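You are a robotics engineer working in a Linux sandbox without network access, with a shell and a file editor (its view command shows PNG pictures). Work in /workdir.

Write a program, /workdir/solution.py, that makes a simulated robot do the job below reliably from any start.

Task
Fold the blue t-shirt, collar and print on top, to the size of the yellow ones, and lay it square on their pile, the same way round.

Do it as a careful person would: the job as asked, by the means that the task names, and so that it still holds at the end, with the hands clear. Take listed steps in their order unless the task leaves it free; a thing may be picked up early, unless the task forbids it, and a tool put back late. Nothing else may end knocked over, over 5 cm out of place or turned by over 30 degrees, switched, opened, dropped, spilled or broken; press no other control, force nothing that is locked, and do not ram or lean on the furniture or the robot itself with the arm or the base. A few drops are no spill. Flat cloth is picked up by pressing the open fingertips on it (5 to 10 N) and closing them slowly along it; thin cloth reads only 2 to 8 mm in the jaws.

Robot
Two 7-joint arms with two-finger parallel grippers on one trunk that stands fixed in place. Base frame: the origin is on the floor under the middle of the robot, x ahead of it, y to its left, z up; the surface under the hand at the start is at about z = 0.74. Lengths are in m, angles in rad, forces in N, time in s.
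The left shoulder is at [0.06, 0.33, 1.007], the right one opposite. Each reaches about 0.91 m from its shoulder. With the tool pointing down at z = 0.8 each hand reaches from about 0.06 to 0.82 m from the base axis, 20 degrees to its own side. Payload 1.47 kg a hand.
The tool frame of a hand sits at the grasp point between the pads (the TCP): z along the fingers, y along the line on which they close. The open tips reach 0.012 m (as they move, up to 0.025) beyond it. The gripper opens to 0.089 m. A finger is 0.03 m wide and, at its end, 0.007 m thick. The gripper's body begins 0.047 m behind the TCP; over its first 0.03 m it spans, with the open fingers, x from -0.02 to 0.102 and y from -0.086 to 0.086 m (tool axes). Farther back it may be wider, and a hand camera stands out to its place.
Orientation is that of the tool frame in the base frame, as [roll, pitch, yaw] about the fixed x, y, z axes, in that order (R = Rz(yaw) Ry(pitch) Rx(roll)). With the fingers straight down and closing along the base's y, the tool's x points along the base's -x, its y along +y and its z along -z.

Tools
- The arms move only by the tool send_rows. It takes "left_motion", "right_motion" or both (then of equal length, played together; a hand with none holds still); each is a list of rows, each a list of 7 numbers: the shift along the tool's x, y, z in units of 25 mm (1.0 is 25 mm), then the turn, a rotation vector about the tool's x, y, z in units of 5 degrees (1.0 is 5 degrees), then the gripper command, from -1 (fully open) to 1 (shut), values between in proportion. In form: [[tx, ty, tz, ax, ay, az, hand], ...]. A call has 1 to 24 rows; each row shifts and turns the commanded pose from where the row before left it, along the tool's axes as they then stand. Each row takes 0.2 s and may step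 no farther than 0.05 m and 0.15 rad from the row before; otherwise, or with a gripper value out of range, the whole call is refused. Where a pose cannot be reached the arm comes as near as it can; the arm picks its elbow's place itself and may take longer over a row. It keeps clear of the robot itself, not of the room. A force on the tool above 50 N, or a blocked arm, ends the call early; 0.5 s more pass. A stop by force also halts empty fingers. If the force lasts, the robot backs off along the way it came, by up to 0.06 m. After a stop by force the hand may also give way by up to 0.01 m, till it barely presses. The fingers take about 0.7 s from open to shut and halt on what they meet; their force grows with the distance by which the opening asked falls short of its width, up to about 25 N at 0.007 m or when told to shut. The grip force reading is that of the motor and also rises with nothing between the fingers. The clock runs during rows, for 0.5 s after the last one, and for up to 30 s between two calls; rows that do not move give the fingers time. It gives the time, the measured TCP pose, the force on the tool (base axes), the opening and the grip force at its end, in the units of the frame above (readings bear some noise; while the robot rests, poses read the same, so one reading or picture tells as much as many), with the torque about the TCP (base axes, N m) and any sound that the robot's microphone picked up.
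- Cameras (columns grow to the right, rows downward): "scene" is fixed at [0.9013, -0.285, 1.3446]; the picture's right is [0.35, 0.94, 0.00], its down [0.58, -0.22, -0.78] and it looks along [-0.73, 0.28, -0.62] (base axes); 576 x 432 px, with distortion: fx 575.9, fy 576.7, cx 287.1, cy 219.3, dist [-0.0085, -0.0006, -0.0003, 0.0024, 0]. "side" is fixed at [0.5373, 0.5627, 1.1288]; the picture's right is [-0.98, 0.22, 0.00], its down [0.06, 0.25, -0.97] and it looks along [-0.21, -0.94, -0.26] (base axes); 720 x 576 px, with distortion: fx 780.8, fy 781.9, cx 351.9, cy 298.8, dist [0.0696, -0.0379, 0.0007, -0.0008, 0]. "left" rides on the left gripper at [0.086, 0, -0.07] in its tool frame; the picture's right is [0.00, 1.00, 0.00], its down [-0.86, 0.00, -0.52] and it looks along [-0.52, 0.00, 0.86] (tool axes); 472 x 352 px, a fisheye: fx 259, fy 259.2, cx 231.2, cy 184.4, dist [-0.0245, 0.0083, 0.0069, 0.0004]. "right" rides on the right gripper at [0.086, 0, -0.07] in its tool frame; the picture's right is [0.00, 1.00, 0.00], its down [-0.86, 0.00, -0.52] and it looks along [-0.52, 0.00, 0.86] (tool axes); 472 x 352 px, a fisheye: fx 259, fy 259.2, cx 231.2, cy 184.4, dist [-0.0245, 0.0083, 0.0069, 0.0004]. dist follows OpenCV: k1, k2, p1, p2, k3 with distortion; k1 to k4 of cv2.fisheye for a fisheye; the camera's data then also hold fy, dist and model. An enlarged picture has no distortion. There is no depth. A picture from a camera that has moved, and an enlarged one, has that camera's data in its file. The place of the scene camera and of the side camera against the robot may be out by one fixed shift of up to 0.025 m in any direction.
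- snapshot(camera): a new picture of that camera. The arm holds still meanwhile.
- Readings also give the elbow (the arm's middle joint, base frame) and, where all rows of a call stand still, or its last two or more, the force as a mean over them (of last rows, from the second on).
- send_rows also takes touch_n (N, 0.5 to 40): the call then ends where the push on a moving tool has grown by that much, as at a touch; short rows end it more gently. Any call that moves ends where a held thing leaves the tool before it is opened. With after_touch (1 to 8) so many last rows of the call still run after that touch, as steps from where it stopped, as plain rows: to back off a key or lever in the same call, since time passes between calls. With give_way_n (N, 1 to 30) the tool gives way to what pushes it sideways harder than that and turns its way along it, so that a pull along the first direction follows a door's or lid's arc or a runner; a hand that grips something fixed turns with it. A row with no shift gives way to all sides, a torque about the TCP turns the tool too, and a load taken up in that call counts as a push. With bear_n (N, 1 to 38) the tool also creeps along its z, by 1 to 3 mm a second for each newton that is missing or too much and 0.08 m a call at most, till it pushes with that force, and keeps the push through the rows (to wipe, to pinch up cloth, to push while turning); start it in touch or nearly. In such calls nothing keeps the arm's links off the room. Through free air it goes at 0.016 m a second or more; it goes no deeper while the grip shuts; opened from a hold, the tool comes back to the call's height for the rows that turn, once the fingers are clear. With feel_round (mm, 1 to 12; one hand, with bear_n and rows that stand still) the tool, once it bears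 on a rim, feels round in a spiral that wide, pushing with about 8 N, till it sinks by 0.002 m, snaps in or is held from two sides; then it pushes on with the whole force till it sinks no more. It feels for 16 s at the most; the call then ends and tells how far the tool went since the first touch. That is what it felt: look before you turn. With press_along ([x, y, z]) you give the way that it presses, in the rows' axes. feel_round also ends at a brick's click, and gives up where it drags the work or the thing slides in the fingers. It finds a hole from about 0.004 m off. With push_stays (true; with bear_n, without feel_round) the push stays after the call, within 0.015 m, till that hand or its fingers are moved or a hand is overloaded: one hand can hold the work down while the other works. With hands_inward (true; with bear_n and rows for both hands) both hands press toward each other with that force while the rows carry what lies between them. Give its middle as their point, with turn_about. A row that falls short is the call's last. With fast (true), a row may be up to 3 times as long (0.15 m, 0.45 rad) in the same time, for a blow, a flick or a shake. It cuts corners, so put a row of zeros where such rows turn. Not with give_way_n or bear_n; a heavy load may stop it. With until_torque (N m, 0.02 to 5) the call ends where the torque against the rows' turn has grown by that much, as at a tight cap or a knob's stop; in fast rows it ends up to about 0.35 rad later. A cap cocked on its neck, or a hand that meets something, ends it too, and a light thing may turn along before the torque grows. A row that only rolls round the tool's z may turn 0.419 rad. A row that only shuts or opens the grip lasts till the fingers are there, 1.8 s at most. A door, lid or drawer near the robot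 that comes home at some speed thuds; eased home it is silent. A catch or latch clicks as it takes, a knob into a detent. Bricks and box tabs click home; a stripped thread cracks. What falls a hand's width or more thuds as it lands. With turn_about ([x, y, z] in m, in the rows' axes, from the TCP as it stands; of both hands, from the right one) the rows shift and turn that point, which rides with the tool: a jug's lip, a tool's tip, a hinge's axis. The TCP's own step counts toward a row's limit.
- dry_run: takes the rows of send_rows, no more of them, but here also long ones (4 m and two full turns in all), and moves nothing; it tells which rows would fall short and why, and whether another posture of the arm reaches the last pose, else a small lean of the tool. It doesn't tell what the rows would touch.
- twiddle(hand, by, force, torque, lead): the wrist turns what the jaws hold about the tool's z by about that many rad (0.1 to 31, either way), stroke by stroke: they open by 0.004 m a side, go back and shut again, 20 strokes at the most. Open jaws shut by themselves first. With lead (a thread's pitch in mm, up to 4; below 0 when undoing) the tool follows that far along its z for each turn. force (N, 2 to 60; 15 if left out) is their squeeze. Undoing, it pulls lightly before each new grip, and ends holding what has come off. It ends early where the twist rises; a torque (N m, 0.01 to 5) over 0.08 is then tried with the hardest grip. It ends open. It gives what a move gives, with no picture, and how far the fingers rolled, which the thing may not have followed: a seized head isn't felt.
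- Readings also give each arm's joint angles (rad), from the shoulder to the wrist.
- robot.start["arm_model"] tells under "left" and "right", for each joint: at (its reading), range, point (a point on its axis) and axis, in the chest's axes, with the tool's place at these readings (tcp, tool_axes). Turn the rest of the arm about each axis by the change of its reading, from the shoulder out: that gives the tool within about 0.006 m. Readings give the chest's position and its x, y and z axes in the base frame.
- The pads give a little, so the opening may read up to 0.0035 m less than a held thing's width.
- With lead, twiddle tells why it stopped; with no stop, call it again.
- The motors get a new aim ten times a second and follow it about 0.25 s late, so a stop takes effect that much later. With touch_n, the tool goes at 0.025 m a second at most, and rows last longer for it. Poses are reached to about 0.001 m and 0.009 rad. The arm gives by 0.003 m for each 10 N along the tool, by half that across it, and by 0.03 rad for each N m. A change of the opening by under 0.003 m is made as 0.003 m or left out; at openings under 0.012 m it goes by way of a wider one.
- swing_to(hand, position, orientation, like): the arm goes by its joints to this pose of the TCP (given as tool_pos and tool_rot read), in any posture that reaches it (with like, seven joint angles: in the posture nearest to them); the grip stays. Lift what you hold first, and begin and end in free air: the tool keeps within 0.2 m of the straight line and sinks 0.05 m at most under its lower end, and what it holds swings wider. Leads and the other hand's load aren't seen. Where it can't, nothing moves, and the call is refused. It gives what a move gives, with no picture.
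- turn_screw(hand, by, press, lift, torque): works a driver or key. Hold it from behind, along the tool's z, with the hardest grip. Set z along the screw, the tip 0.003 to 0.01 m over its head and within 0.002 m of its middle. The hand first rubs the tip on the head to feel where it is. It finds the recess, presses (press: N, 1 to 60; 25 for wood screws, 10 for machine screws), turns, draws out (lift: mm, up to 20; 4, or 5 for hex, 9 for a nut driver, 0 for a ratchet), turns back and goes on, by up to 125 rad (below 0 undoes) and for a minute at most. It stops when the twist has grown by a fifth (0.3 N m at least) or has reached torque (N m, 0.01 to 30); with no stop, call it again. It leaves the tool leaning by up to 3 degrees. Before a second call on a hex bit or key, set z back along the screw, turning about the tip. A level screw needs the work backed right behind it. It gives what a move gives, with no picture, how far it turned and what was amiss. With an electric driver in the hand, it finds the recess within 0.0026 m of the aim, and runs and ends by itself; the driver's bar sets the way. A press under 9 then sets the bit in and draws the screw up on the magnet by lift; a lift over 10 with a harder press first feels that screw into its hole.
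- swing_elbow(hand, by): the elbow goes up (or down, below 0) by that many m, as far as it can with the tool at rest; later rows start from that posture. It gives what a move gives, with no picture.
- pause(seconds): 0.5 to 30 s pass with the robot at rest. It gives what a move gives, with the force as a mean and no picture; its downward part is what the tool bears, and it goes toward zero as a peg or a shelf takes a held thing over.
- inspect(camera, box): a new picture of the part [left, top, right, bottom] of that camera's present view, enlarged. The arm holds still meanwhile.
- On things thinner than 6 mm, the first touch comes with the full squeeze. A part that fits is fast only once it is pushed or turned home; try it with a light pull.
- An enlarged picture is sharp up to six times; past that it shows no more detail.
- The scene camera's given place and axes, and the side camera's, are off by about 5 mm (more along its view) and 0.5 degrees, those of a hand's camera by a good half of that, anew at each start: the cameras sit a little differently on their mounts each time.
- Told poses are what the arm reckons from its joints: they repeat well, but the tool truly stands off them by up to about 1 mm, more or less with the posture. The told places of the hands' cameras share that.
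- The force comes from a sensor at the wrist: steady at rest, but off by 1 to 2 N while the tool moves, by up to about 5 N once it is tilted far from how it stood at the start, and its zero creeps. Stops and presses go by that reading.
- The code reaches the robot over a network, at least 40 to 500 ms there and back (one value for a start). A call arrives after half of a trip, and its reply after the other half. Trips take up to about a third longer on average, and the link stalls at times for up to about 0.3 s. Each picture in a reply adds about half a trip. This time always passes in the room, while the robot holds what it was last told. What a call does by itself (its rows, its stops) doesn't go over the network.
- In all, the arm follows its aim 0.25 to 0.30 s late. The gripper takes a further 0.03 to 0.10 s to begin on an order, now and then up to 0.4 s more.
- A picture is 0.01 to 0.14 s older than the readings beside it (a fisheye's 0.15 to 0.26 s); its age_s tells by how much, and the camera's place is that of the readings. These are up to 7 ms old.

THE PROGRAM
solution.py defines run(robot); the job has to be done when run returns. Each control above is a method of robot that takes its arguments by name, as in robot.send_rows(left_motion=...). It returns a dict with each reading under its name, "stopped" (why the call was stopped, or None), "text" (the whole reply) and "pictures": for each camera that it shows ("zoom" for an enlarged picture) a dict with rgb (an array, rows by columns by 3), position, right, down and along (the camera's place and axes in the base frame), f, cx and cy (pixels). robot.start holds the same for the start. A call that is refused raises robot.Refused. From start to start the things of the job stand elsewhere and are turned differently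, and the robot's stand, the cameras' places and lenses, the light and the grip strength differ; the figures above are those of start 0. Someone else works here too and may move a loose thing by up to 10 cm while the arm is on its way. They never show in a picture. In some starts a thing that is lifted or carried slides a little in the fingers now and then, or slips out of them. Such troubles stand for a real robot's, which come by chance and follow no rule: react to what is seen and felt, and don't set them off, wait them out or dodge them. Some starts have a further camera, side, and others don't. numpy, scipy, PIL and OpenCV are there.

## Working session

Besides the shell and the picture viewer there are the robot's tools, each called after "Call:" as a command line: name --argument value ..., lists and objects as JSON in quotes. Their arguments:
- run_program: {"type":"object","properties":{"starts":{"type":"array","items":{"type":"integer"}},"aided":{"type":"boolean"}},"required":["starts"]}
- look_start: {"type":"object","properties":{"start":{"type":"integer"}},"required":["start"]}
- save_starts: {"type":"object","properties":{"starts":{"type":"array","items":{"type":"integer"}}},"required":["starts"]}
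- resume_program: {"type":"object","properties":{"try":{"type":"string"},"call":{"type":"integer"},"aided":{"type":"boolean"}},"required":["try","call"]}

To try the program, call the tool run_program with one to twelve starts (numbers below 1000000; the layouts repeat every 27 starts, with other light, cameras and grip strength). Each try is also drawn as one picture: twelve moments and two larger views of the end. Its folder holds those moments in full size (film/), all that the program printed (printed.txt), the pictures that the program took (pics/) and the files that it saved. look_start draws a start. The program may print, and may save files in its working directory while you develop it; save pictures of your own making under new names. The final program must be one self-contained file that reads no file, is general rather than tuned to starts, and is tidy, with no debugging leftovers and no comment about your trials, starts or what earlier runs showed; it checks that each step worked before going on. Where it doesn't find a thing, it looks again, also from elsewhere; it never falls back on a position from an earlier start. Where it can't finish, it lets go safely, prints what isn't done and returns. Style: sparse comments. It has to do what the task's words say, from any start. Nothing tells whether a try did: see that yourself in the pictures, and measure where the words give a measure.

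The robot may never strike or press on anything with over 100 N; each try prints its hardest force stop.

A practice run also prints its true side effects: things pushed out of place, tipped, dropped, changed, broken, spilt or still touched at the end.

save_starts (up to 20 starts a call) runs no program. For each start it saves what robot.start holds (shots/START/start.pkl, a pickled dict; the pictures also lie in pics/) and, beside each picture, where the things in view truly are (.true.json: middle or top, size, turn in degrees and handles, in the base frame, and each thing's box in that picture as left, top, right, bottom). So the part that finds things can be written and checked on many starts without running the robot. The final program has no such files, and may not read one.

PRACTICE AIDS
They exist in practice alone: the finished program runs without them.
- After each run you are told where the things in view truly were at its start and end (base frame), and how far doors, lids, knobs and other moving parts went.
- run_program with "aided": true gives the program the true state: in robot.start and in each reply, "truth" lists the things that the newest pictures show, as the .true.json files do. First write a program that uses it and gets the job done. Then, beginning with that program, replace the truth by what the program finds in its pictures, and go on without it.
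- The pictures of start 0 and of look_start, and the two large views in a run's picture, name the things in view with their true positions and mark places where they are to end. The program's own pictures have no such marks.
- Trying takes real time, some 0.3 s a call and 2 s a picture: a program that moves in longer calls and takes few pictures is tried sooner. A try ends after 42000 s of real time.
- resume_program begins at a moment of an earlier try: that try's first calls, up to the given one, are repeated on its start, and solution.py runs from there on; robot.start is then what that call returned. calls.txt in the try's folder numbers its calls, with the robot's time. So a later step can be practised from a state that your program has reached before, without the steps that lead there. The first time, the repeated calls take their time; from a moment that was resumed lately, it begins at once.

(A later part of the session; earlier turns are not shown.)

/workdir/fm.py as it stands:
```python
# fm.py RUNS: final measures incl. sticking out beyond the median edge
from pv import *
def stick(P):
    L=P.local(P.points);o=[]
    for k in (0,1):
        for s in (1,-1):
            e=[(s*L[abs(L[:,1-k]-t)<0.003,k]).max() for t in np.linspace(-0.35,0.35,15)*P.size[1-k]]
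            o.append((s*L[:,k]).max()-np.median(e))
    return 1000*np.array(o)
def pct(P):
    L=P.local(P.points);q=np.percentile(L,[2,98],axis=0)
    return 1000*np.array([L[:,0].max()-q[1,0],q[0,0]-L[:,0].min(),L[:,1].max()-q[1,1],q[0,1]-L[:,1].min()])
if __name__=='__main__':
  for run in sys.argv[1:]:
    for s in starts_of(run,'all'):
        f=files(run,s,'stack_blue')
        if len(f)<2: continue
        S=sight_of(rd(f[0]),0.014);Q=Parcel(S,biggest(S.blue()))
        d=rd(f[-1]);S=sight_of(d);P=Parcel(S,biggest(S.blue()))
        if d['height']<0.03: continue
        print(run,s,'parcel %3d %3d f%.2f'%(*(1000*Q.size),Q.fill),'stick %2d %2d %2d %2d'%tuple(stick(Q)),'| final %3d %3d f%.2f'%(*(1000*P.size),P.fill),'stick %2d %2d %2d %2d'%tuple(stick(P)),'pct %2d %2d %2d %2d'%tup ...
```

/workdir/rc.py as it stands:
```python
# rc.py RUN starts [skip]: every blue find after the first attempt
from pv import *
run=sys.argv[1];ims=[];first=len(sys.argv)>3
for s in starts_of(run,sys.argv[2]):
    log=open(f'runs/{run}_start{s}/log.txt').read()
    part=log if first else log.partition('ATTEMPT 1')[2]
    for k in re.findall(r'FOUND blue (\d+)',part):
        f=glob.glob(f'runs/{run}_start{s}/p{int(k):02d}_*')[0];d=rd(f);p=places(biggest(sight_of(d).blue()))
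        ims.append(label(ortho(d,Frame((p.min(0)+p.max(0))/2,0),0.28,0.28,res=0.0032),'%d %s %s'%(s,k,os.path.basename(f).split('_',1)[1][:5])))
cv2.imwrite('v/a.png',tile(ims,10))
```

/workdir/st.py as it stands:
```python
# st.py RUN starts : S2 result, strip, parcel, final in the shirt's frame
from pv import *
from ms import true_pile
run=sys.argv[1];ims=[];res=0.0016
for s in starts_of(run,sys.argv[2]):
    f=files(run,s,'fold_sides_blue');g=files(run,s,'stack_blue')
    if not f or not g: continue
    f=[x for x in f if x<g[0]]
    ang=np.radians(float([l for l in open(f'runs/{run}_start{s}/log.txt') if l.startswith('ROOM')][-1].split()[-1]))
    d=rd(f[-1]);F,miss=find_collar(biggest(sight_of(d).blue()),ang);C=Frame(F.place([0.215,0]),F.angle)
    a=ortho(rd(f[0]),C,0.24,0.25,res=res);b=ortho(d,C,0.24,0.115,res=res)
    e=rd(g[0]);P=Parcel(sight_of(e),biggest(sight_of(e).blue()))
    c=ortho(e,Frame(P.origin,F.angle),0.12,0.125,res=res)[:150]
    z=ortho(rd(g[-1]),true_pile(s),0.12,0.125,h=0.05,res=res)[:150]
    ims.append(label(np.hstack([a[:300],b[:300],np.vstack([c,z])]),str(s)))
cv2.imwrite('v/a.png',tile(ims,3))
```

```bash
cd /workdir; python3 fm.py 025; for s in 189 190 191 192 193 194 195 198; do echo == $s; grep -n "ATTEMPT\|PINCH\|CHECK\|Trouble\|ROOM\|MOVED" runs/025_start$s/log.txt | grep -v "raise" | cut -c1-170; done | head -230
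```

```text
025 191 parcel 225 203 f0.88 stick  1  2  5  4 | final 239 190 f0.89 stick 12  1  2  0 pct 15  7  7  4
025 195 parcel 238 167 f0.94 stick  4  0  2  2 | final 226 192 f0.89 stick  4  0  3  6 pct  9  6  8  9
025 196 parcel 239 154 f0.91 stick  2  0  3  3 | final 237 179 f0.85 stick  2  2  9  8 pct  9  7 10 10
025 197 parcel 237 176 f0.92 stick  4  1  2  2 | final 230 200 f0.86 stick  5  2  6  7 pct 10  7 10 10
025 198 parcel 224 163 f0.90 stick  6  5  3  1 | final 213 200 f0.80 stick  7  4 12 10 pct 10  9 13 11
025 200 parcel 229 167 f0.90 stick  8  1  6  1 | final 227 188 f0.87 stick 10  0  4  4 pct 14  6  8  8
025 204 parcel 234 173 f0.92 stick  2  1  1  0 | final 233 203 f0.84 stick  9  2  5  7 pct 13  7  9 10
== 189
2:ATTEMPT 0
20:ROOM [ 0.61 -0.21] 0
25:PINCH lay_by_ends True {'l': ([0.491, -0.018], 121, [0.0, 0.0], 0.0052), 'r': ([0.589, -0.184], -239, [0.0, 0.0], 0.0041)} gap 0.021
34:ROOM [ 0.71 -0.16] 5
39:PINCH lay_by_hem True {'l': ([0.345, -0.046], 50, [0.0, 0.0], 0.002), 'r': ([0.373, -0.334], -40, [0.0, 0.0], 0.0032)} gap 0.110
57:PINCH fold_sides True {'r': ([0.486, -0.394], -172, [0.0, 0.0], 0.0023)} gap 0.438
69:PINCH fold_sides True {'r': ([0.421, 0.011], -170, [0.0, 0.0], 0.0035)} gap 0.305
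87:<run_path>.Trouble: forced
91:ATTEMPT 1
95:ROOM [ 0.68 -0.21] 0
100:PINCH lay_by_ends True {'l': ([0.72, -0.101], 203, [0.25, -0.16], 0.0029), 'r': ([0.35, -0.248], -157, [0.0, 0.0], 0.0064)} gap 0.189
111:ROOM [ 0.68 -0.21] 0
116:PINCH lay_by_one_end True {'r': ([0.665, -0.457], -191, [0.0, 0.0], 0.0043)} gap 0.515
125:ROOM [ 0.68 -0.21] 0
130:PINCH lay_by_ends True {'l': ([0.528, 0.028], 270, [0.0, 0.0], 0.0043), 'r': ([0.537, -0.355], -270, [0.0, 0.0], 0.0043)} gap 0.246
141:ROOM [ 0.68 -0.21] 0
146:PINCH lay_by_one_end True {'r': ([0.664, -0.419], -189, [0.0, 0.0], 0.0064)} gap 0.498
157:ROOM [ 0.68 -0.21] 0
162:PINCH lay_by_ends True {'l': ([0.499, 0.028], 279, [0.0, 0.0], 0.0041), 'r': ([0.543, -0.335], -261, [0.0, 0.0], 0.0064)} gap 0.230
174:ROOM [ 0.68 -0.21] 0
179:PINCH lay_by_one_end True {'r': ([0.671, -0.011], -190, [0.0, 0.0], 0.0035)} gap 0.375
188:ROOM [ 0.68 -0.21] 0
193:PINCH lay_by_ends True {'l': ([0.467, -0.026], 280, [0.0, 0.0], 0.0049), 'r': ([0.537, -0.444], -260, [0.0, 0.0], 0.0029)} gap 0.258
205:ROOM [ 0.68 -0.21] 0
210:PINCH lay_by_ends True {'l': ([0.711, 0.015], 229, [0.05, -0.02], 0.0049), 'r': ([0.525, -0.217], -311, [0.0, 0.0], 0.0041)} gap 0.160
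220:ROOM [ 0.71 -0.16] 5
226:PINCH lay_by_hem True {'l': ([0.325, -0.094], 59, [0.0, 0.0], 0.0023), 'r': ([0.395, -0.373], -31, [0.0, 0.0], 0.0023)} gap 0.098
244:PINCH fold_sides True {'r': ([0.464, -0.385], -176, [0.0, 0.0], 0.0023)} gap 0.429
257:PINCH fold_sides True {'r': ([0.413, -0.008], -175, [0.0, 0.0], 0.0055)} gap 0.310
267:PINCH fold_in_half True {'l': ([0.329, -0.115], 255, [0.02, -0.24], 0.0049), 'r': ([0.353, -0.229], -245, [-0.02, 0.24], 0.0041)} gap 0.049
278:CHECK table [187. 233.] fill 0.87 up True pile [234. 190.] 
288:<run_path>.Trouble: the shirt is not folded square to the size of the others
292:ATTEMPT 2
== 190
2:ATTEMPT 0
20:ROOM [ 0.64 -0.11] 0
25:PINCH lay_by_ends True {'l': ([0.52, 0.007], 127, [0.0, 0.0], 0.0059), 'r': ([0.634, -0.145], -233, [0.0, 0.0], 0.0036)} gap 0.019
33:ROOM [ 0.75 -0.05] 5
38:PINCH lay_by_hem True {'l': ([0.377, 0.062], 48, [0.0, 0.0], 0.002), 'r': ([0.387, -0.232], -42, [0.0, 0.0], 0.0023)} gap 0.115
56:PINCH fold_sides True {'r': ([0.517, -0.317], -169, [0.0, 0.0], 0.002)} gap 0.424
69:PINCH fold_sides True {'r': ([0.446, 0.118], -167, [0.0, 0.0], 0.0059)} gap 0.295
79:PINCH fold_in_half True {'l': ([0.372, -0.059], 260, [0.04, -0.24], 0.0036), 'r': ([0.389, -0.17], -240, [-0.04, 0.24], 0.004)} gap 0.043
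90:CHECK table [229. 178.] fill 0.87 up True pile [227. 189.] 
103:<run_path>.Trouble: forced
107:ATTEMPT 1
112:ROOM [ 0.73 -0.09] 0
117:PINCH lay_by_one_end True {'r': ([0.616, -0.135], -222, [0.0, 0.0], 0.0036)} gap 0.395
130:ROOM [ 0.73 -0.09] 0
135:PINCH lay_by_one_end True {'r': ([0.474, -0.056], -246, [0.0, 0.0], 0.0043)} gap 0.337
148:ROOM [ 0.73 -0.09] 0
155:PINCH lay_by_ends False {'l': ([0.594, 0.167], 251, [0.0, 0.0], 0.0396), 'r': ([0.485, -0.193], -289, [0.0, 0.0], 0.04)} gap 0.243
159:ROOM [ 0.73 -0.09] 0
165:PINCH lay_by_ends True {'l': ([0.597, 0.154], 250, [0.0, 0.0], 0.0032), 'r': ([0.487, -0.189], -290, [0.0, 0.0], 0.0065)} gap 0.223
175:ROOM [ 0.73 -0.09] 0
180:PINCH lay_by_ends True {'l': ([0.544, -0.032], 131, [0.0, 0.0], 0.0052), 'r': ([0.741, -0.289], -229, [0.0, 0.0], 0.0076)} gap 0.133
190:ROOM [ 0.73 -0.09] 0
195:PINCH lay_by_ends True {'l': ([0.492, 0.112], 123, [0.0, 0.0], 0.0043), 'r': ([0.735, -0.251], -237, [0.0, 0.0], 0.0059)} gap 0.246
206:ROOM [ 0.73 -0.09] 0
211:PINCH lay_by_ends True {'l': ([0.584, -0.076], 120, [0.0, 0.0], 0.0059), 'r': ([0.732, -0.339], -240, [0.0, 0.0], 0.0085)} gap 0.123
221:ROOM [ 0.73 -0.09] 0
226:PINCH lay_by_ends True {'l': ([0.503, 0.104], 127, [0.0, 0.0], 0.0043), 'r': ([0.756, -0.246], -233, [0.0, 0.0], 0.0065)} gap 0.235
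239:ROOM [ 0.73 -0.09] 0
244:PINCH lay_by_one_end True {'r': ([0.713, -0.313], -176, [0.0, 0.0], 0.0032)} gap 0.484
253:ROOM [ 0.73 -0.09] 0
259:PINCH lay_by_ends True {'l': ([0.586, 0.13], 272, [0.0, 0.0], 0.004), 'r': ([0.597, -0.282], -268, [0.0, 0.0], 0.004)} gap 0.275
269:ROOM [ 0.73 -0.09] 0
275:PINCH lay_by_ends True {'l': ([0.718, 0.167], 236, [0.0, 0.0], 0.0059), 'r': ([0.52, -0.149], -304, [0.0, 0.0], 0.0036)} gap 0.223
285:ROOM [ 0.73 -0.09] 0
290:PINCH lay_by_ends True {'l': ([0.735, 0.117], 233, [0.0, 0.0], 0.0068), 'r': ([0.463, -0.231], -307, [0.0, 0.0], 0.004)} gap 0.278
306:<run_path>.Trouble: the shirt could not be spread
310:ATTEMPT 2
== 191
2:ATTEMPT 0
19:ROOM [ 0.6  -0.06] 0
24:PINCH lay_by_ends True {'l': ([0.452, 0.127], 297, [0.0, 0.0], 0.0048), 'r': ([0.542, -0.049], -243, [0.0, 0.0], 0.0048)} gap 0.061
33:ROOM [ 0.66 -0.02] 0
39:PINCH lay_by_hem True {'l': ([0.337, 0.097], 52, [0.0, 0.0], 0.0024), 'r': ([0.372, -0.189], -38, [0.0, 0.0], 0.0027)} gap 0.107
57:PINCH fold_sides True {'r': ([0.368, -0.217], -174, [0.0, 0.0], 0.0072)} gap 0.382
67:PINCH fold_sides True {'l': ([0.368, 0.17], 187, [0.0, 0.0], 0.0024)} gap 0.373
83:PINCH fold_in_half True {'l': ([0.291, 0.007], 256, [0.02, -0.24], 0.0044), 'r': ([0.291, -0.106], -244, [-0.02, 0.24], 0.0036)} gap 0.045
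94:CHECK table [225. 204.] fill 0.88 up True pile [228. 190.] 
99:PINCH carry_over True {'l': ([0.509, 0.007], 267, [0.05, -0.23], 0.0072), 'r': ([0.528, -0.103], -243, [-0.05, 0.23], 0.0088)} gap 0.043
107:CHECK laid [228. 206.] fill 0.89 up True pile [228. 190.] ('edges', [[-3.0, 2.0], [6.0, 16.0]], 'angle -3.0')
120:<run_path>.Trouble: forced
124:ATTEMPT 1
128:ROOM [ 0.65 -0.06] 0
133:PINCH lay_by_one_end True {'l': ([0.578, 0.3], 251, [0.0, 0.0], 0.0032)} gap 0.425
147:ROOM [ 0.65 -0.06] 0
153:PINCH lay_by_ends True {'l': ([0.524, 0.202], 261, [0.0, 0.0], 0.0048), 'r': ([0.47, -0.132], -279, [0.0, 0.0], 0.0052)} gap 0.203
167:ROOM [ 0.65 -0.06] 0
172:PINCH lay_by_ends True {'l': ([0.655, 0.127], 257, [0.0, 0.0], 0.0048), 'r': ([0.563, -0.259], -283, [0.0, 0.0], 0.0072)} gap 0.260
182:ROOM [ 0.65 -0.06] 0
187:PINCH lay_by_ends True {'l': ([0.542, 0.136], 286, [0.0, 0.0], 0.0044), 'r': ([0.654, -0.291], -254, [0.0, 0.0], 0.0052)} gap 0.303
197:ROOM [ 0.65 -0.06] 0
202:PINCH lay_by_ends True {'l': ([0.66, 0.142], 240, [0.0, 0.0], 0.0048), 'r': ([0.47, -0.196], -300, [0.0, 0.0], 0.004)} gap 0.251
212:ROOM [ 0.65 -0.06] 0
217:PINCH lay_by_ends True {'l': ([0.674, 0.161], 231, [0.0, 0.0], 0.0056), 'r': ([0.39, -0.193], -129, [0.0, 0.0], 0.0032)} gap 0.274
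227:ROOM [ 0.65 -0.06] 0
232:PINCH lay_by_ends True {'l': ([0.663, 0.125], 229, [0.0, 0.0], 0.0024), 'r': ([0.41, -0.143], -131, [0.0, 0.0], 0.004)} gap 0.190
243:ROOM [ 0.66 -0.02] 0
249:PINCH lay_by_hem True {'l': ([0.36, 0.08], 46, [0.0, 0.0], 0.002), 'r': ([0.372, -0.221], -44, [0.0, 0.0], 0.0027)} gap 0.122
267:PINCH fold_sides True {'r': ([0.411, -0.239], -177, [0.0, 0.0], 0.004)} gap 0.387
281:PINCH fold_sides True {'l': ([0.359, 0.173], 185, [0.0, 0.0], 0.0024)} gap 0.374
291:PINCH fold_in_half True {'l': ([0.281, 0.016], 255, [0.02, -0.24], 0.0064), 'r': ([0.295, -0.095], -245, [-0.02, 0.24], 0.004)} gap 0.042
301:CHECK table [239. 190.] fill 0.87 up True pile [228. 189.] 
306:PINCH carry_over True {'l': ([0.511, 0.03], 266, [0.05, -0.24], 0.0084), 'r': ([0.53, -0.081], -244, [-0.05, 0.24], 0.0084)} gap 0.041
314:CHECK laid [240. 190.] fill 0.89 up True pile [228. 189.] ('edges', [[-2.0, -1.0], [9.0, 12.0]], 'angle -5.3')
== 192
2:ATTEMPT 0
20:ROOM [ 0.55 -0.26] 0
25:PINCH lay_by_ends True {'l': ([0.434, -0.057], 107, [0.0, 0.0], 0.0066), 'r': ([0.49, -0.243], -253, [0.0, 0.0], 0.0039)} gap 0.023
44:<run_path>.Trouble: forced slip
50:ATTEMPT 1
55:ROOM [ 0.64 -0.26] 0
60:PINCH lay_by_one_end True {'r': ([0.297, -0.404], -230, [0.0, 0.0], 0.0043)} gap 0.375
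71:ROOM [ 0.64 -0.26] 0
76:PINCH lay_by_ends True {'l': ([0.477, -0.014], 258, [0.0, 0.0], 0.0043), 'r': ([0.413, -0.288], -282, [0.0, 0.0], 0.0035)} gap 0.146
87:ROOM [ 0.64 -0.26] 0
92:PINCH lay_by_ends True {'l': ([0.508, -0.107], 118, [0.0, 0.0], 0.0066), 'r': ([0.657, -0.384], -242, [0.0, 0.0], 0.0047)} gap 0.131
102:ROOM [ 0.64 -0.26] 0
108:PINCH lay_by_ends True {'l': ([0.548, -0.051], 287, [0.0, 0.0], 0.0051), 'r': ([0.653, -0.427], -253, [0.0, 0.0], 0.0047)} gap 0.221
121:ROOM [ 0.64 -0.26] 0
126:PINCH lay_by_one_end True {'r': ([0.639, -0.055], -167, [0.0, 0.0], 0.0035)} gap 0.373
135:ROOM [ 0.64 -0.26] 0
140:PINCH lay_by_ends True {'l': ([0.479, -0.062], 272, [0.0, 0.0], 0.0027), 'r': ([0.492, -0.506], -268, [0.0, 0.0], 0.0043)} gap 0.277
151:ROOM [ 0.64 -0.26] 0
157:PINCH lay_by_ends True {'l': ([0.634, 0.001], 278, [0.0, 0.0], 0.0035), 'r': ([0.693, -0.443], -262, [0.0, 0.0], 0.0039)} gap 0.294
167:ROOM [ 0.64 -0.26] 0
172:PINCH lay_by_ends True {'l': ([0.41, -0.163], 126, [0.0, 0.0], 0.0035), 'r': ([0.652, -0.513], -234, [0.0, 0.0], 0.0039)} gap 0.135
182:ROOM [ 0.66 -0.19] 5
187:PINCH lay_by_hem True {'l': ([0.375, -0.097], 45, [0.0, 0.0], 0.0023), 'r': ([0.372, -0.386], -45, [0.0, 0.0], 0.0023)} gap 0.110
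216:<run_path>.Trouble: the shirt does not lie flat on its face
220:ATTEMPT 2
224:ROOM [ 0.64 -0.26] 0
229:PINCH lay_by_one_end True {'r': ([0.301, -0.289], -258, [0.0, 0.0], 0.0035)} gap 0.390
240:ROOM [ 0.64 -0.26] 0
245:PINCH lay_by_ends True {'l': ([0.474, -0.016], 272, [0.0, 0.0], 0.0043), 'r': ([0.488, -0.341], -268, [0.0, 0.0], 0.0035)} gap 0.190
255:ROOM [ 0.64 -0.26] 0
260:PINCH lay_by_ends True {'l': ([0.419, -0.052], 118, [0.0, 0.0], 0.0035), 'r': ([0.628, -0.449], -242, [0.0, 0.0], 0.0047)} gap 0.216
270:ROOM [ 0.64 -0.26] 0
275:PINCH lay_by_ends True {'l': ([0.647, -0.012], 238, [0.0, 0.0], 0.0039), 'r': ([0.418, -0.375], -302, [0.0, 0.0], 0.0039)} gap 0.294
285:ROOM [ 0.66 -0.19] 5
291:PINCH lay_by_hem True {'l': ([0.386, -0.117], 45, [0.0, 0.0], 0.0035), 'r': ([0.38, -0.406], -45, [0.0, 0.0], 0.0031)} gap 0.109
319:<run_path>.Trouble: the shirt does not lie flat on its face
323:ATTEMPT 3
== 193
2:ATTEMPT 0
18:ROOM [ 0.55 -0.22] 0
23:PINCH lay_by_ends True {'l': ([0.431, -0.089], 145, [0.0, 0.0], 0.0068), 'r': ([0.589, -0.201], -215, [0.0, 0.0], 0.003)} gap 0.019
31:ROOM [ 0.66 -0.15] 5
36:PINCH lay_by_hem True {'l': ([0.289, -0.044], 49, [0.0, 0.0], 0.0019), 'r': ([0.309, -0.344], -41, [0.0, 0.0], 0.0027)} gap 0.121
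55:<run_path>.Trouble: forced slip
60:ATTEMPT 1
66:ROOM [ 0.63 -0.22] 0
71:PINCH lay_by_one_end True {'r': ([0.374, -0.248], -204, [0.0, 0.0], 0.003)} gap 0.387
81:ROOM [ 0.63 -0.22] 0
87:PINCH lay_by_ends True {'l': ([0.476, 0.008], 274, [0.0, 0.0], 0.0046), 'r': ([0.501, -0.376], -266, [0.0, 0.0], 0.0053)} gap 0.250
98:ROOM [ 0.63 -0.22] 0
103:PINCH lay_by_ends True {'l': ([0.439, -0.207], 129, [0.0, 0.0], 0.0046), 'r': ([0.634, -0.434], -231, [0.0, 0.0], 0.0034)} gap 0.065
113:ROOM [ 0.63 -0.22] 0
118:PINCH lay_by_ends True {'l': ([0.627, -0.022], 231, [0.0, 0.0], 0.0046), 'r': ([0.356, -0.353], -309, [0.0, 0.0], 0.0042)} gap 0.292
128:ROOM [ 0.63 -0.22] 0
154:<run_path>.Trouble: the arms would meet
158:ATTEMPT 2
162:ROOM [ 0.63 -0.22] 0
168:PINCH lay_by_ends True {'l': ([0.65, -0.04], 269, [0.0, 0.0], 0.0053), 'r': ([0.634, -0.492], -271, [0.0, 0.0], 0.0049)} gap 0.309
178:ROOM [ 0.63 -0.22] 0
183:PINCH lay_by_ends True {'l': ([0.642, 0.023], 233, [0.0, 0.0], 0.0046), 'r': ([0.396, -0.296], -307, [0.0, 0.0], 0.0034)} gap 0.267
193:ROOM [ 0.66 -0.15] 5
199:PINCH lay_by_hem True {'l': ([0.386, -0.069], 36, [0.0, 0.0], 0.0023), 'r': ([0.343, -0.374], -54, [0.0, 0.0], 0.0023)} gap 0.128
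228:<run_path>.Trouble: the shirt does not lie flat on its face
232:ATTEMPT 3
236:ROOM [ 0.63 -0.22] 0
241:PINCH lay_by_one_end True {'r': ([0.267, -0.129], -93, [0.0, 0.0], 0.0042)} gap 0.366
250:ROOM [ 0.63 -0.22] 0
255:PINCH lay_by_ends True {'l': ([0.505, -0.048], 266, [0.0, 0.0], 0.0034), 'r': ([0.477, -0.452], -274, [0.0, 0.0], 0.0057)} gap 0.268
265:ROOM [ 0.63 -0.22] 0
270:PINCH lay_by_one_end True {'r': ([0.629, -0.462], -200, [0.0, 0.0], 0.003)} gap 0.503
279:ROOM [ 0.63 -0.22] 0
284:PINCH lay_by_ends True {'l': ([0.469, 0.024], 266, [0.0, 0.0], 0.0053), 'r': ([0.459, -0.374], -274, [0.0, 0.0], 0.0034)} gap 0.261
294:ROOM [ 0.63 -0.22] 0
299:PINCH lay_by_ends True {'l': ([0.645, 0.012], 233, [0.0, 0.0], 0.0072), 'r': ([0.446, -0.274], -307, [0.0, 0.0], 0.0046)} gap 0.212
309:ROOM [ 0.63 -0.22] 0
314:PINCH lay_by_ends True {'l': ([0.636, -0.028], 237, [0.0, 0.0], 0.0053), 'r': ([0.401, -0.371], -303, [0.0, 0.0], 0.0046)} gap 0.281
326:ROOM [ 0.63 -0.22] 0
331:PINCH lay_by_ends True {'l': ([0.643, 0.003], 238, [0.0, 0.0], 0.0053), 'r': ([0.484, -0.259], -302, [0.0, 0.0], 0.0034)} gap 0.172
344:ROOM [ 0.63 -0.22] 0
349:PINCH lay_by_ends True {'l': ([0.636, -0.046], 233, [0.0, 0.0], 0.0065), 'r': ([0.451, -0.305], -307, [0.0, 0.0], 0.0042)} gap 0.182
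361:ROOM [ 0.63 -0.22] 0
366:PINCH lay_by_one_end True {'r': ([0.615, -0.443], -184, [0.0, 0.0], 0.0042)} gap 0.492
375:ROOM [ 0.63 -0.22] 0
380:PINCH lay_by_ends True {'l': ([0.488, 0.01], 272, [0.0, 0.0], 0.0053), 'r': ([0.5, -0.41], -268, [0.0, 0.0], 0.0042)} gap 0.283
390:ROOM [ 0.63 -0.22] 0
395:PINCH lay_by_ends True {'l': ([0.634, 0.02], 240, [0.0, 0.0], 0.0057), 'r': ([0.496, -0.243], -300, [0.0, 0.0], 0.0034)} gap 0.160
405:ROOM [ 0.63 -0.22] 0
411:PINCH lay_by_ends True {'l': ([0.268, -0.166], -29, [0.0, 0.0], 0.0042), 'r': ([0.65, -0.376], -209, [0.0, 0.0], 0.0034)} gap 0.092
427:<run_path>.Trouble: the shirt could not be spread
431:ATTEMPT 4
== 194
2:ATTEMPT 0
21:ROOM [ 0.64 -0.05] 0
26:PINCH lay_by_ends True {'l': ([0.486, 0.07], 292, [0.0, 0.0], 0.0068), 'r': ([0.56, -0.11], -248, [0.0, 0.0], 0.004)} gap 0.058
35:ROOM [ 0.71 -0.06] 0
41:PINCH lay_by_hem True {'l': ([0.383, 0.118], 50, [0.0, 0.0], 0.0024), 'r': ([0.409, -0.176], -40, [0.0, 0.0], 0.0036)} gap 0.117
59:PINCH fold_sides True {'r': ([0.451, -0.287], -179, [0.0, 0.0], 0.0024)} gap 0.402
73:PINCH fold_sides True {'l': ([0.467, 0.147], 184, [0.0, 0.0], 0.0076)} gap 0.370
87:PINCH fold_in_half True {'l': ([0.357, 0.003], 254, [0.02, -0.24], 0.0064), 'r': ([0.351, -0.12], -246, [-0.02, 0.24], 0.006)} gap 0.055
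103:<run_path>.Trouble: forced slip
109:ATTEMPT 1
114:ROOM [ 0.68 -0.05] 0
119:PINCH lay_by_one_end True {'r': ([0.439, -0.057], -266, [0.0, 0.0], 0.006)} gap 0.336
130:ROOM [ 0.68 -0.05] 0
135:PINCH lay_by_one_end True {'r': ([0.527, -0.31], -198, [0.0, 0.0], 0.0056)} gap 0.423
148:ROOM [ 0.68 -0.05] 0
155:PINCH lay_by_one_end False {'r': ([0.509, 0.195], -168, [0.0, 0.0], 0.04)} gap 0.281
159:ROOM [ 0.68 -0.05] 0
164:PINCH lay_by_one_end True {'r': ([0.502, -0.056], -155, [0.0, 0.0], 0.004)} gap 0.341
175:ROOM [ 0.68 -0.05] 0
181:PINCH lay_by_ends True {'l': ([0.55, 0.187], 266, [0.0, 0.0], 0.0052), 'r': ([0.529, -0.206], -274, [0.0, 0.0], 0.0048)} gap 0.256
191:ROOM [ 0.68 -0.05] 0
196:PINCH lay_by_ends True {'l': ([0.499, 0.114], 297, [0.0, 0.0], 0.0044), 'r': ([0.695, -0.282], -243, [0.0, 0.0], 0.0044)} gap 0.274
207:ROOM [ 0.71 -0.06] 0
213:PINCH lay_by_hem True {'l': ([0.415, 0.105], 51, [0.0, 0.0], 0.0052), 'r': ([0.443, -0.194], -39, [0.0, 0.0], 0.002)} gap 0.120
241:<run_path>.Trouble: the shirt does not lie flat on its face
245:ATTEMPT 2
249:ROOM [ 0.68 -0.05] 0
254:PINCH lay_by_one_end True {'r': ([0.347, -0.101], -267, [0.0, 0.0], 0.0044)} gap 0.350
267:ROOM [ 0.68 -0.05] 0
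273:PINCH lay_by_ends True {'l': ([0.537, 0.194], 260, [0.0, 0.0], 0.006), 'r': ([0.487, -0.158], -280, [0.0, 0.0], 0.0036)} gap 0.219
```

```bash
cd /workdir; python3 rc.py 025 189,190,191,192,193,194,195,198
```

```text
(no output)
```

View /workdir/v/a.png

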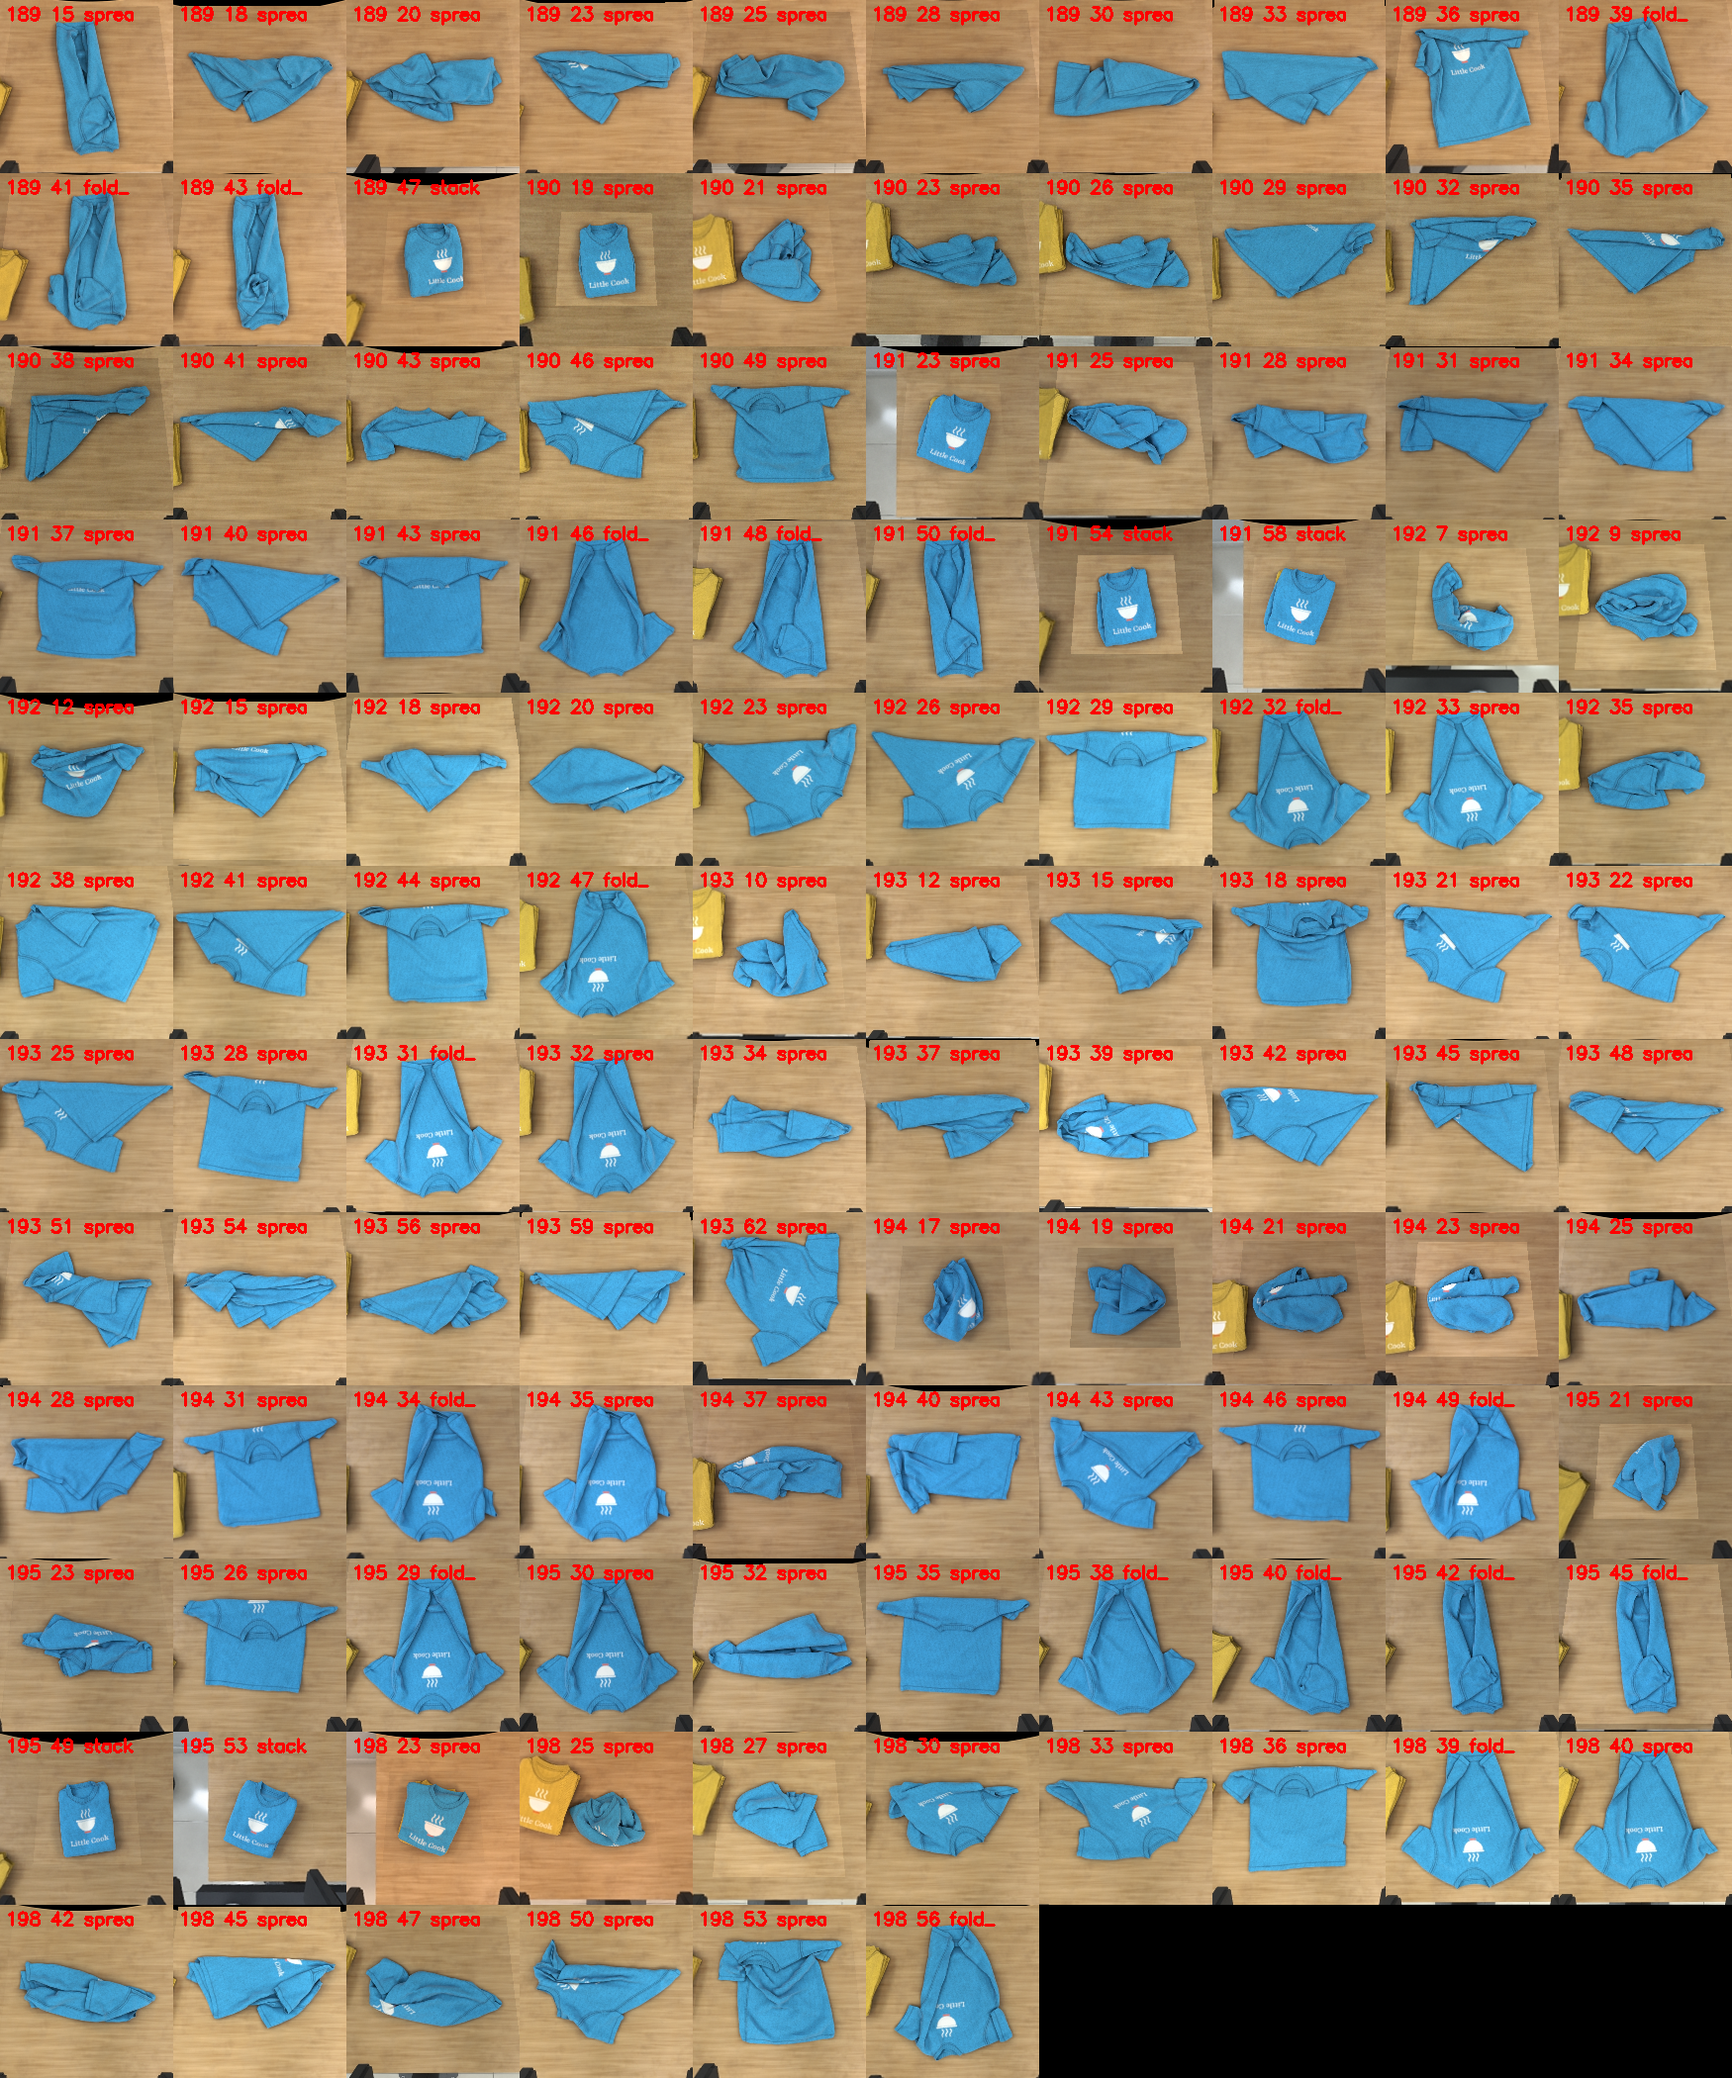

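```bash
cd /workdir; python3 st.py 025 190,191,195,196,197,198,200,204; grep -n "50 N\|force" runs/025_start195/log.txt | cut -c1-420 | head; sed -n 126,156p runs/025_start193/log.txt | cut -c1-220
```

```text
28: 30 lay_by_ends send_[22] t=54.4 real=80 L 0.380 0.048 1.141 w0.0063 F3 q-0.8,-0.5,1.9 | R 0.381 -0.368 1.142 w0.0032 F3 q0.3,-0.5,1.6 ["stopped in row 13 (right hand): the force on the tool changed by as much as was asked; the commanded pose now lies on the row's line, as far along as the tool got"]
43: 46 lay_by_hem send_[6] t=92.8 real=13 L 0.440 0.025 1.241 w0.0027 F2 q0.6,0.3,-0.9 | R 0.439 -0.285 1.243 w0.0032 F2 q1.0,-0.2,-1.3 ["stopped in row 4 (right hand): the force on the tool changed by as much as was asked; the commanded pose now lies on the row's line, as far along as the tool got"]
121:    raise Trouble('forced slip')
122:<run_path>.Trouble: forced slip
157:148 lay_by_ends send_[13] t=315.4 real=38 L 0.412 0.072 1.230 w0.0044 F3 q-1.2,-0.3,1.9 | R 0.411 -0.394 1.230 w0.0044 F3 q0.1,-0.3,1.5 ["stopped in row 7 (right hand): the force on the tool changed by as much as was asked; the commanded pose now lies on the row's line, as far along as the tool got"]
172:164 lay_by_hem send_[6] t=351.1 real=12 L 0.441 0.022 1.241 w0.0023 F2 q0.6,0.3,-0.9 | R 0.441 -0.281 1.242 w0.0023 F2 q0.6,-0.2,-1.4 ["stopped in row 3 (right hand): the force on the tool changed by as much as was asked; the commanded pose now lies on the row's line, as far along as the tool got"]
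231:208 lay_by_ends send_[11] t=459.2 real=30 L 0.412 0.070 1.230 w0.0044 F3 q-0.3,0.0,2.2 | R 0.409 -0.389 1.231 w0.0044 F3 q0.1,-0.3,1.5 ["stopped in row 5 (right hand): the force on the tool changed by as much as was asked; the commanded pose now lies on the row's line, as far along as the tool got"]
245:223 lay_by_hem send_[6] t=497.5 real=16 L 0.441 0.031 1.239 w0.0021 F2 q0.5,0.3,-0.9 | R 0.440 -0.287 1.242 w0.0032 F2 q0.5,-0.2,-1.4 ["stopped in row 4 (left hand): the force on the tool changed by as much as was asked; the commanded pose now lies on the row's line, as far along as the tool got"]
285:270 fold_in_half send_[6] t=588.9 real=22 L 0.287 -0.094 0.770 w0.0229 F3 q-0.8,-1.0,1.4 | R 0.294 -0.224 0.769 w0.0332 F2 q0.4,-0.2,0.9 ['stops so far: 1, the hardest at 50 N', 'stopped in row 5 (right hand): the force on the tool passed its limit at 50 N (the readings are from after the stop); the commanded pose is now the measured one']
286:271 fold_in_half send_[7] t=591.2 real=17 L 0.287 -0.093 0.890 w0.0447 F0 q-0.6,-0.9,1.6 | R 0.294 -0.224 0.888 w0.0456 F1 q0.2,-0.7,1.2 ['stops so far: 1, the hardest at 50 N']
115 spread pause[0] t=265.9 real=1 L 0.299 0.470 1.173 w0.0395 F1 q-0.8,-0.6,0.9 | R 0.452 -0.219 1.183 w0.0889 F0 q0.5,-0.4,0.4 
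FOUND blue 21 [ 0.521 -0.269] {'name': 'blue t-shirt', 'centre': [0.567, -0.245, 0.746], 'corners': [[0.363, -0.348, 0.742], [0.633, -0.511, 0.76], [0.675, -0.043, 0.753], [0.511, -0.053, 0.742]], 'top_z': 0.773, 'own_co
ROOM [ 0.63 -0.22] 0
118 lay_by_ends send_[24] t=272.2 real=4 L 0.345 0.095 1.050 w0.0395 F1 q0.2,-0.5,-0.8 | R 0.556 -0.423 1.055 w0.0623 F1 q0.2,0.2,0.0 
119 lay_by_ends send_[18] t=277.8 real=3 L 0.384 -0.227 0.944 w0.0395 F1 q0.6,0.6,-2.4 | R 0.639 -0.598 0.944 w0.0391 F1 q-0.3,0.9,0.0 
Traceback (most recent call last):
  File "solution.py", line 1226, in do
    PlainJob.do(self)
    ~~~~~~~~~~~^^^^^^
  File "solution.py", line 1106, in do
    self.spread()
    ~~~~~~~~~~~^^
  File "solution.py", line 984, in spread
    if not (lay(grips, sight, mask) if lay else self.lay_by_one_end(sight, mask, misses)):
            ~~~^^^^^^^^^^^^^^^^^^^^
  File "solution.py", line 886, in lay_by_ends
    if not self.pinch(grips, sight, mask):
           ~~~~~~~~~~^^^^^^^^^^^^^^^^^^^^
  File "solution.py", line 1213, in pinch
    ok = PlainJob.pinch(self, grips, *a, **k)
  File "solution.py", line 833, in pinch
    arms.move(over(floor + 0.08, floor + 0.08))
    ~~~~~~~~~^^^^^^^^^^^^^^^^^^^^^^^^^^^^^^^^^^
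  File "solution.py", line 1242, in move
    return PlainArms.move(self, ways, *a, **k)
           ~~~~~~~~~~~~~~^^^^^^^^^^^^^^^^^^^^^
  File "solution.py", line 251, in move
    raise Trouble('the arms would meet')
<run_path>.Trouble: the arms would meet

120 let_go send_[3] t=279.3 real=1 L 0.384 -0.227 0.944 w0.0445 F1 q0.6,0.6,-2.4 | R 0.639 -0.598 0.944 w0.0452 F1 q-0.3,0.9,0.0 
```

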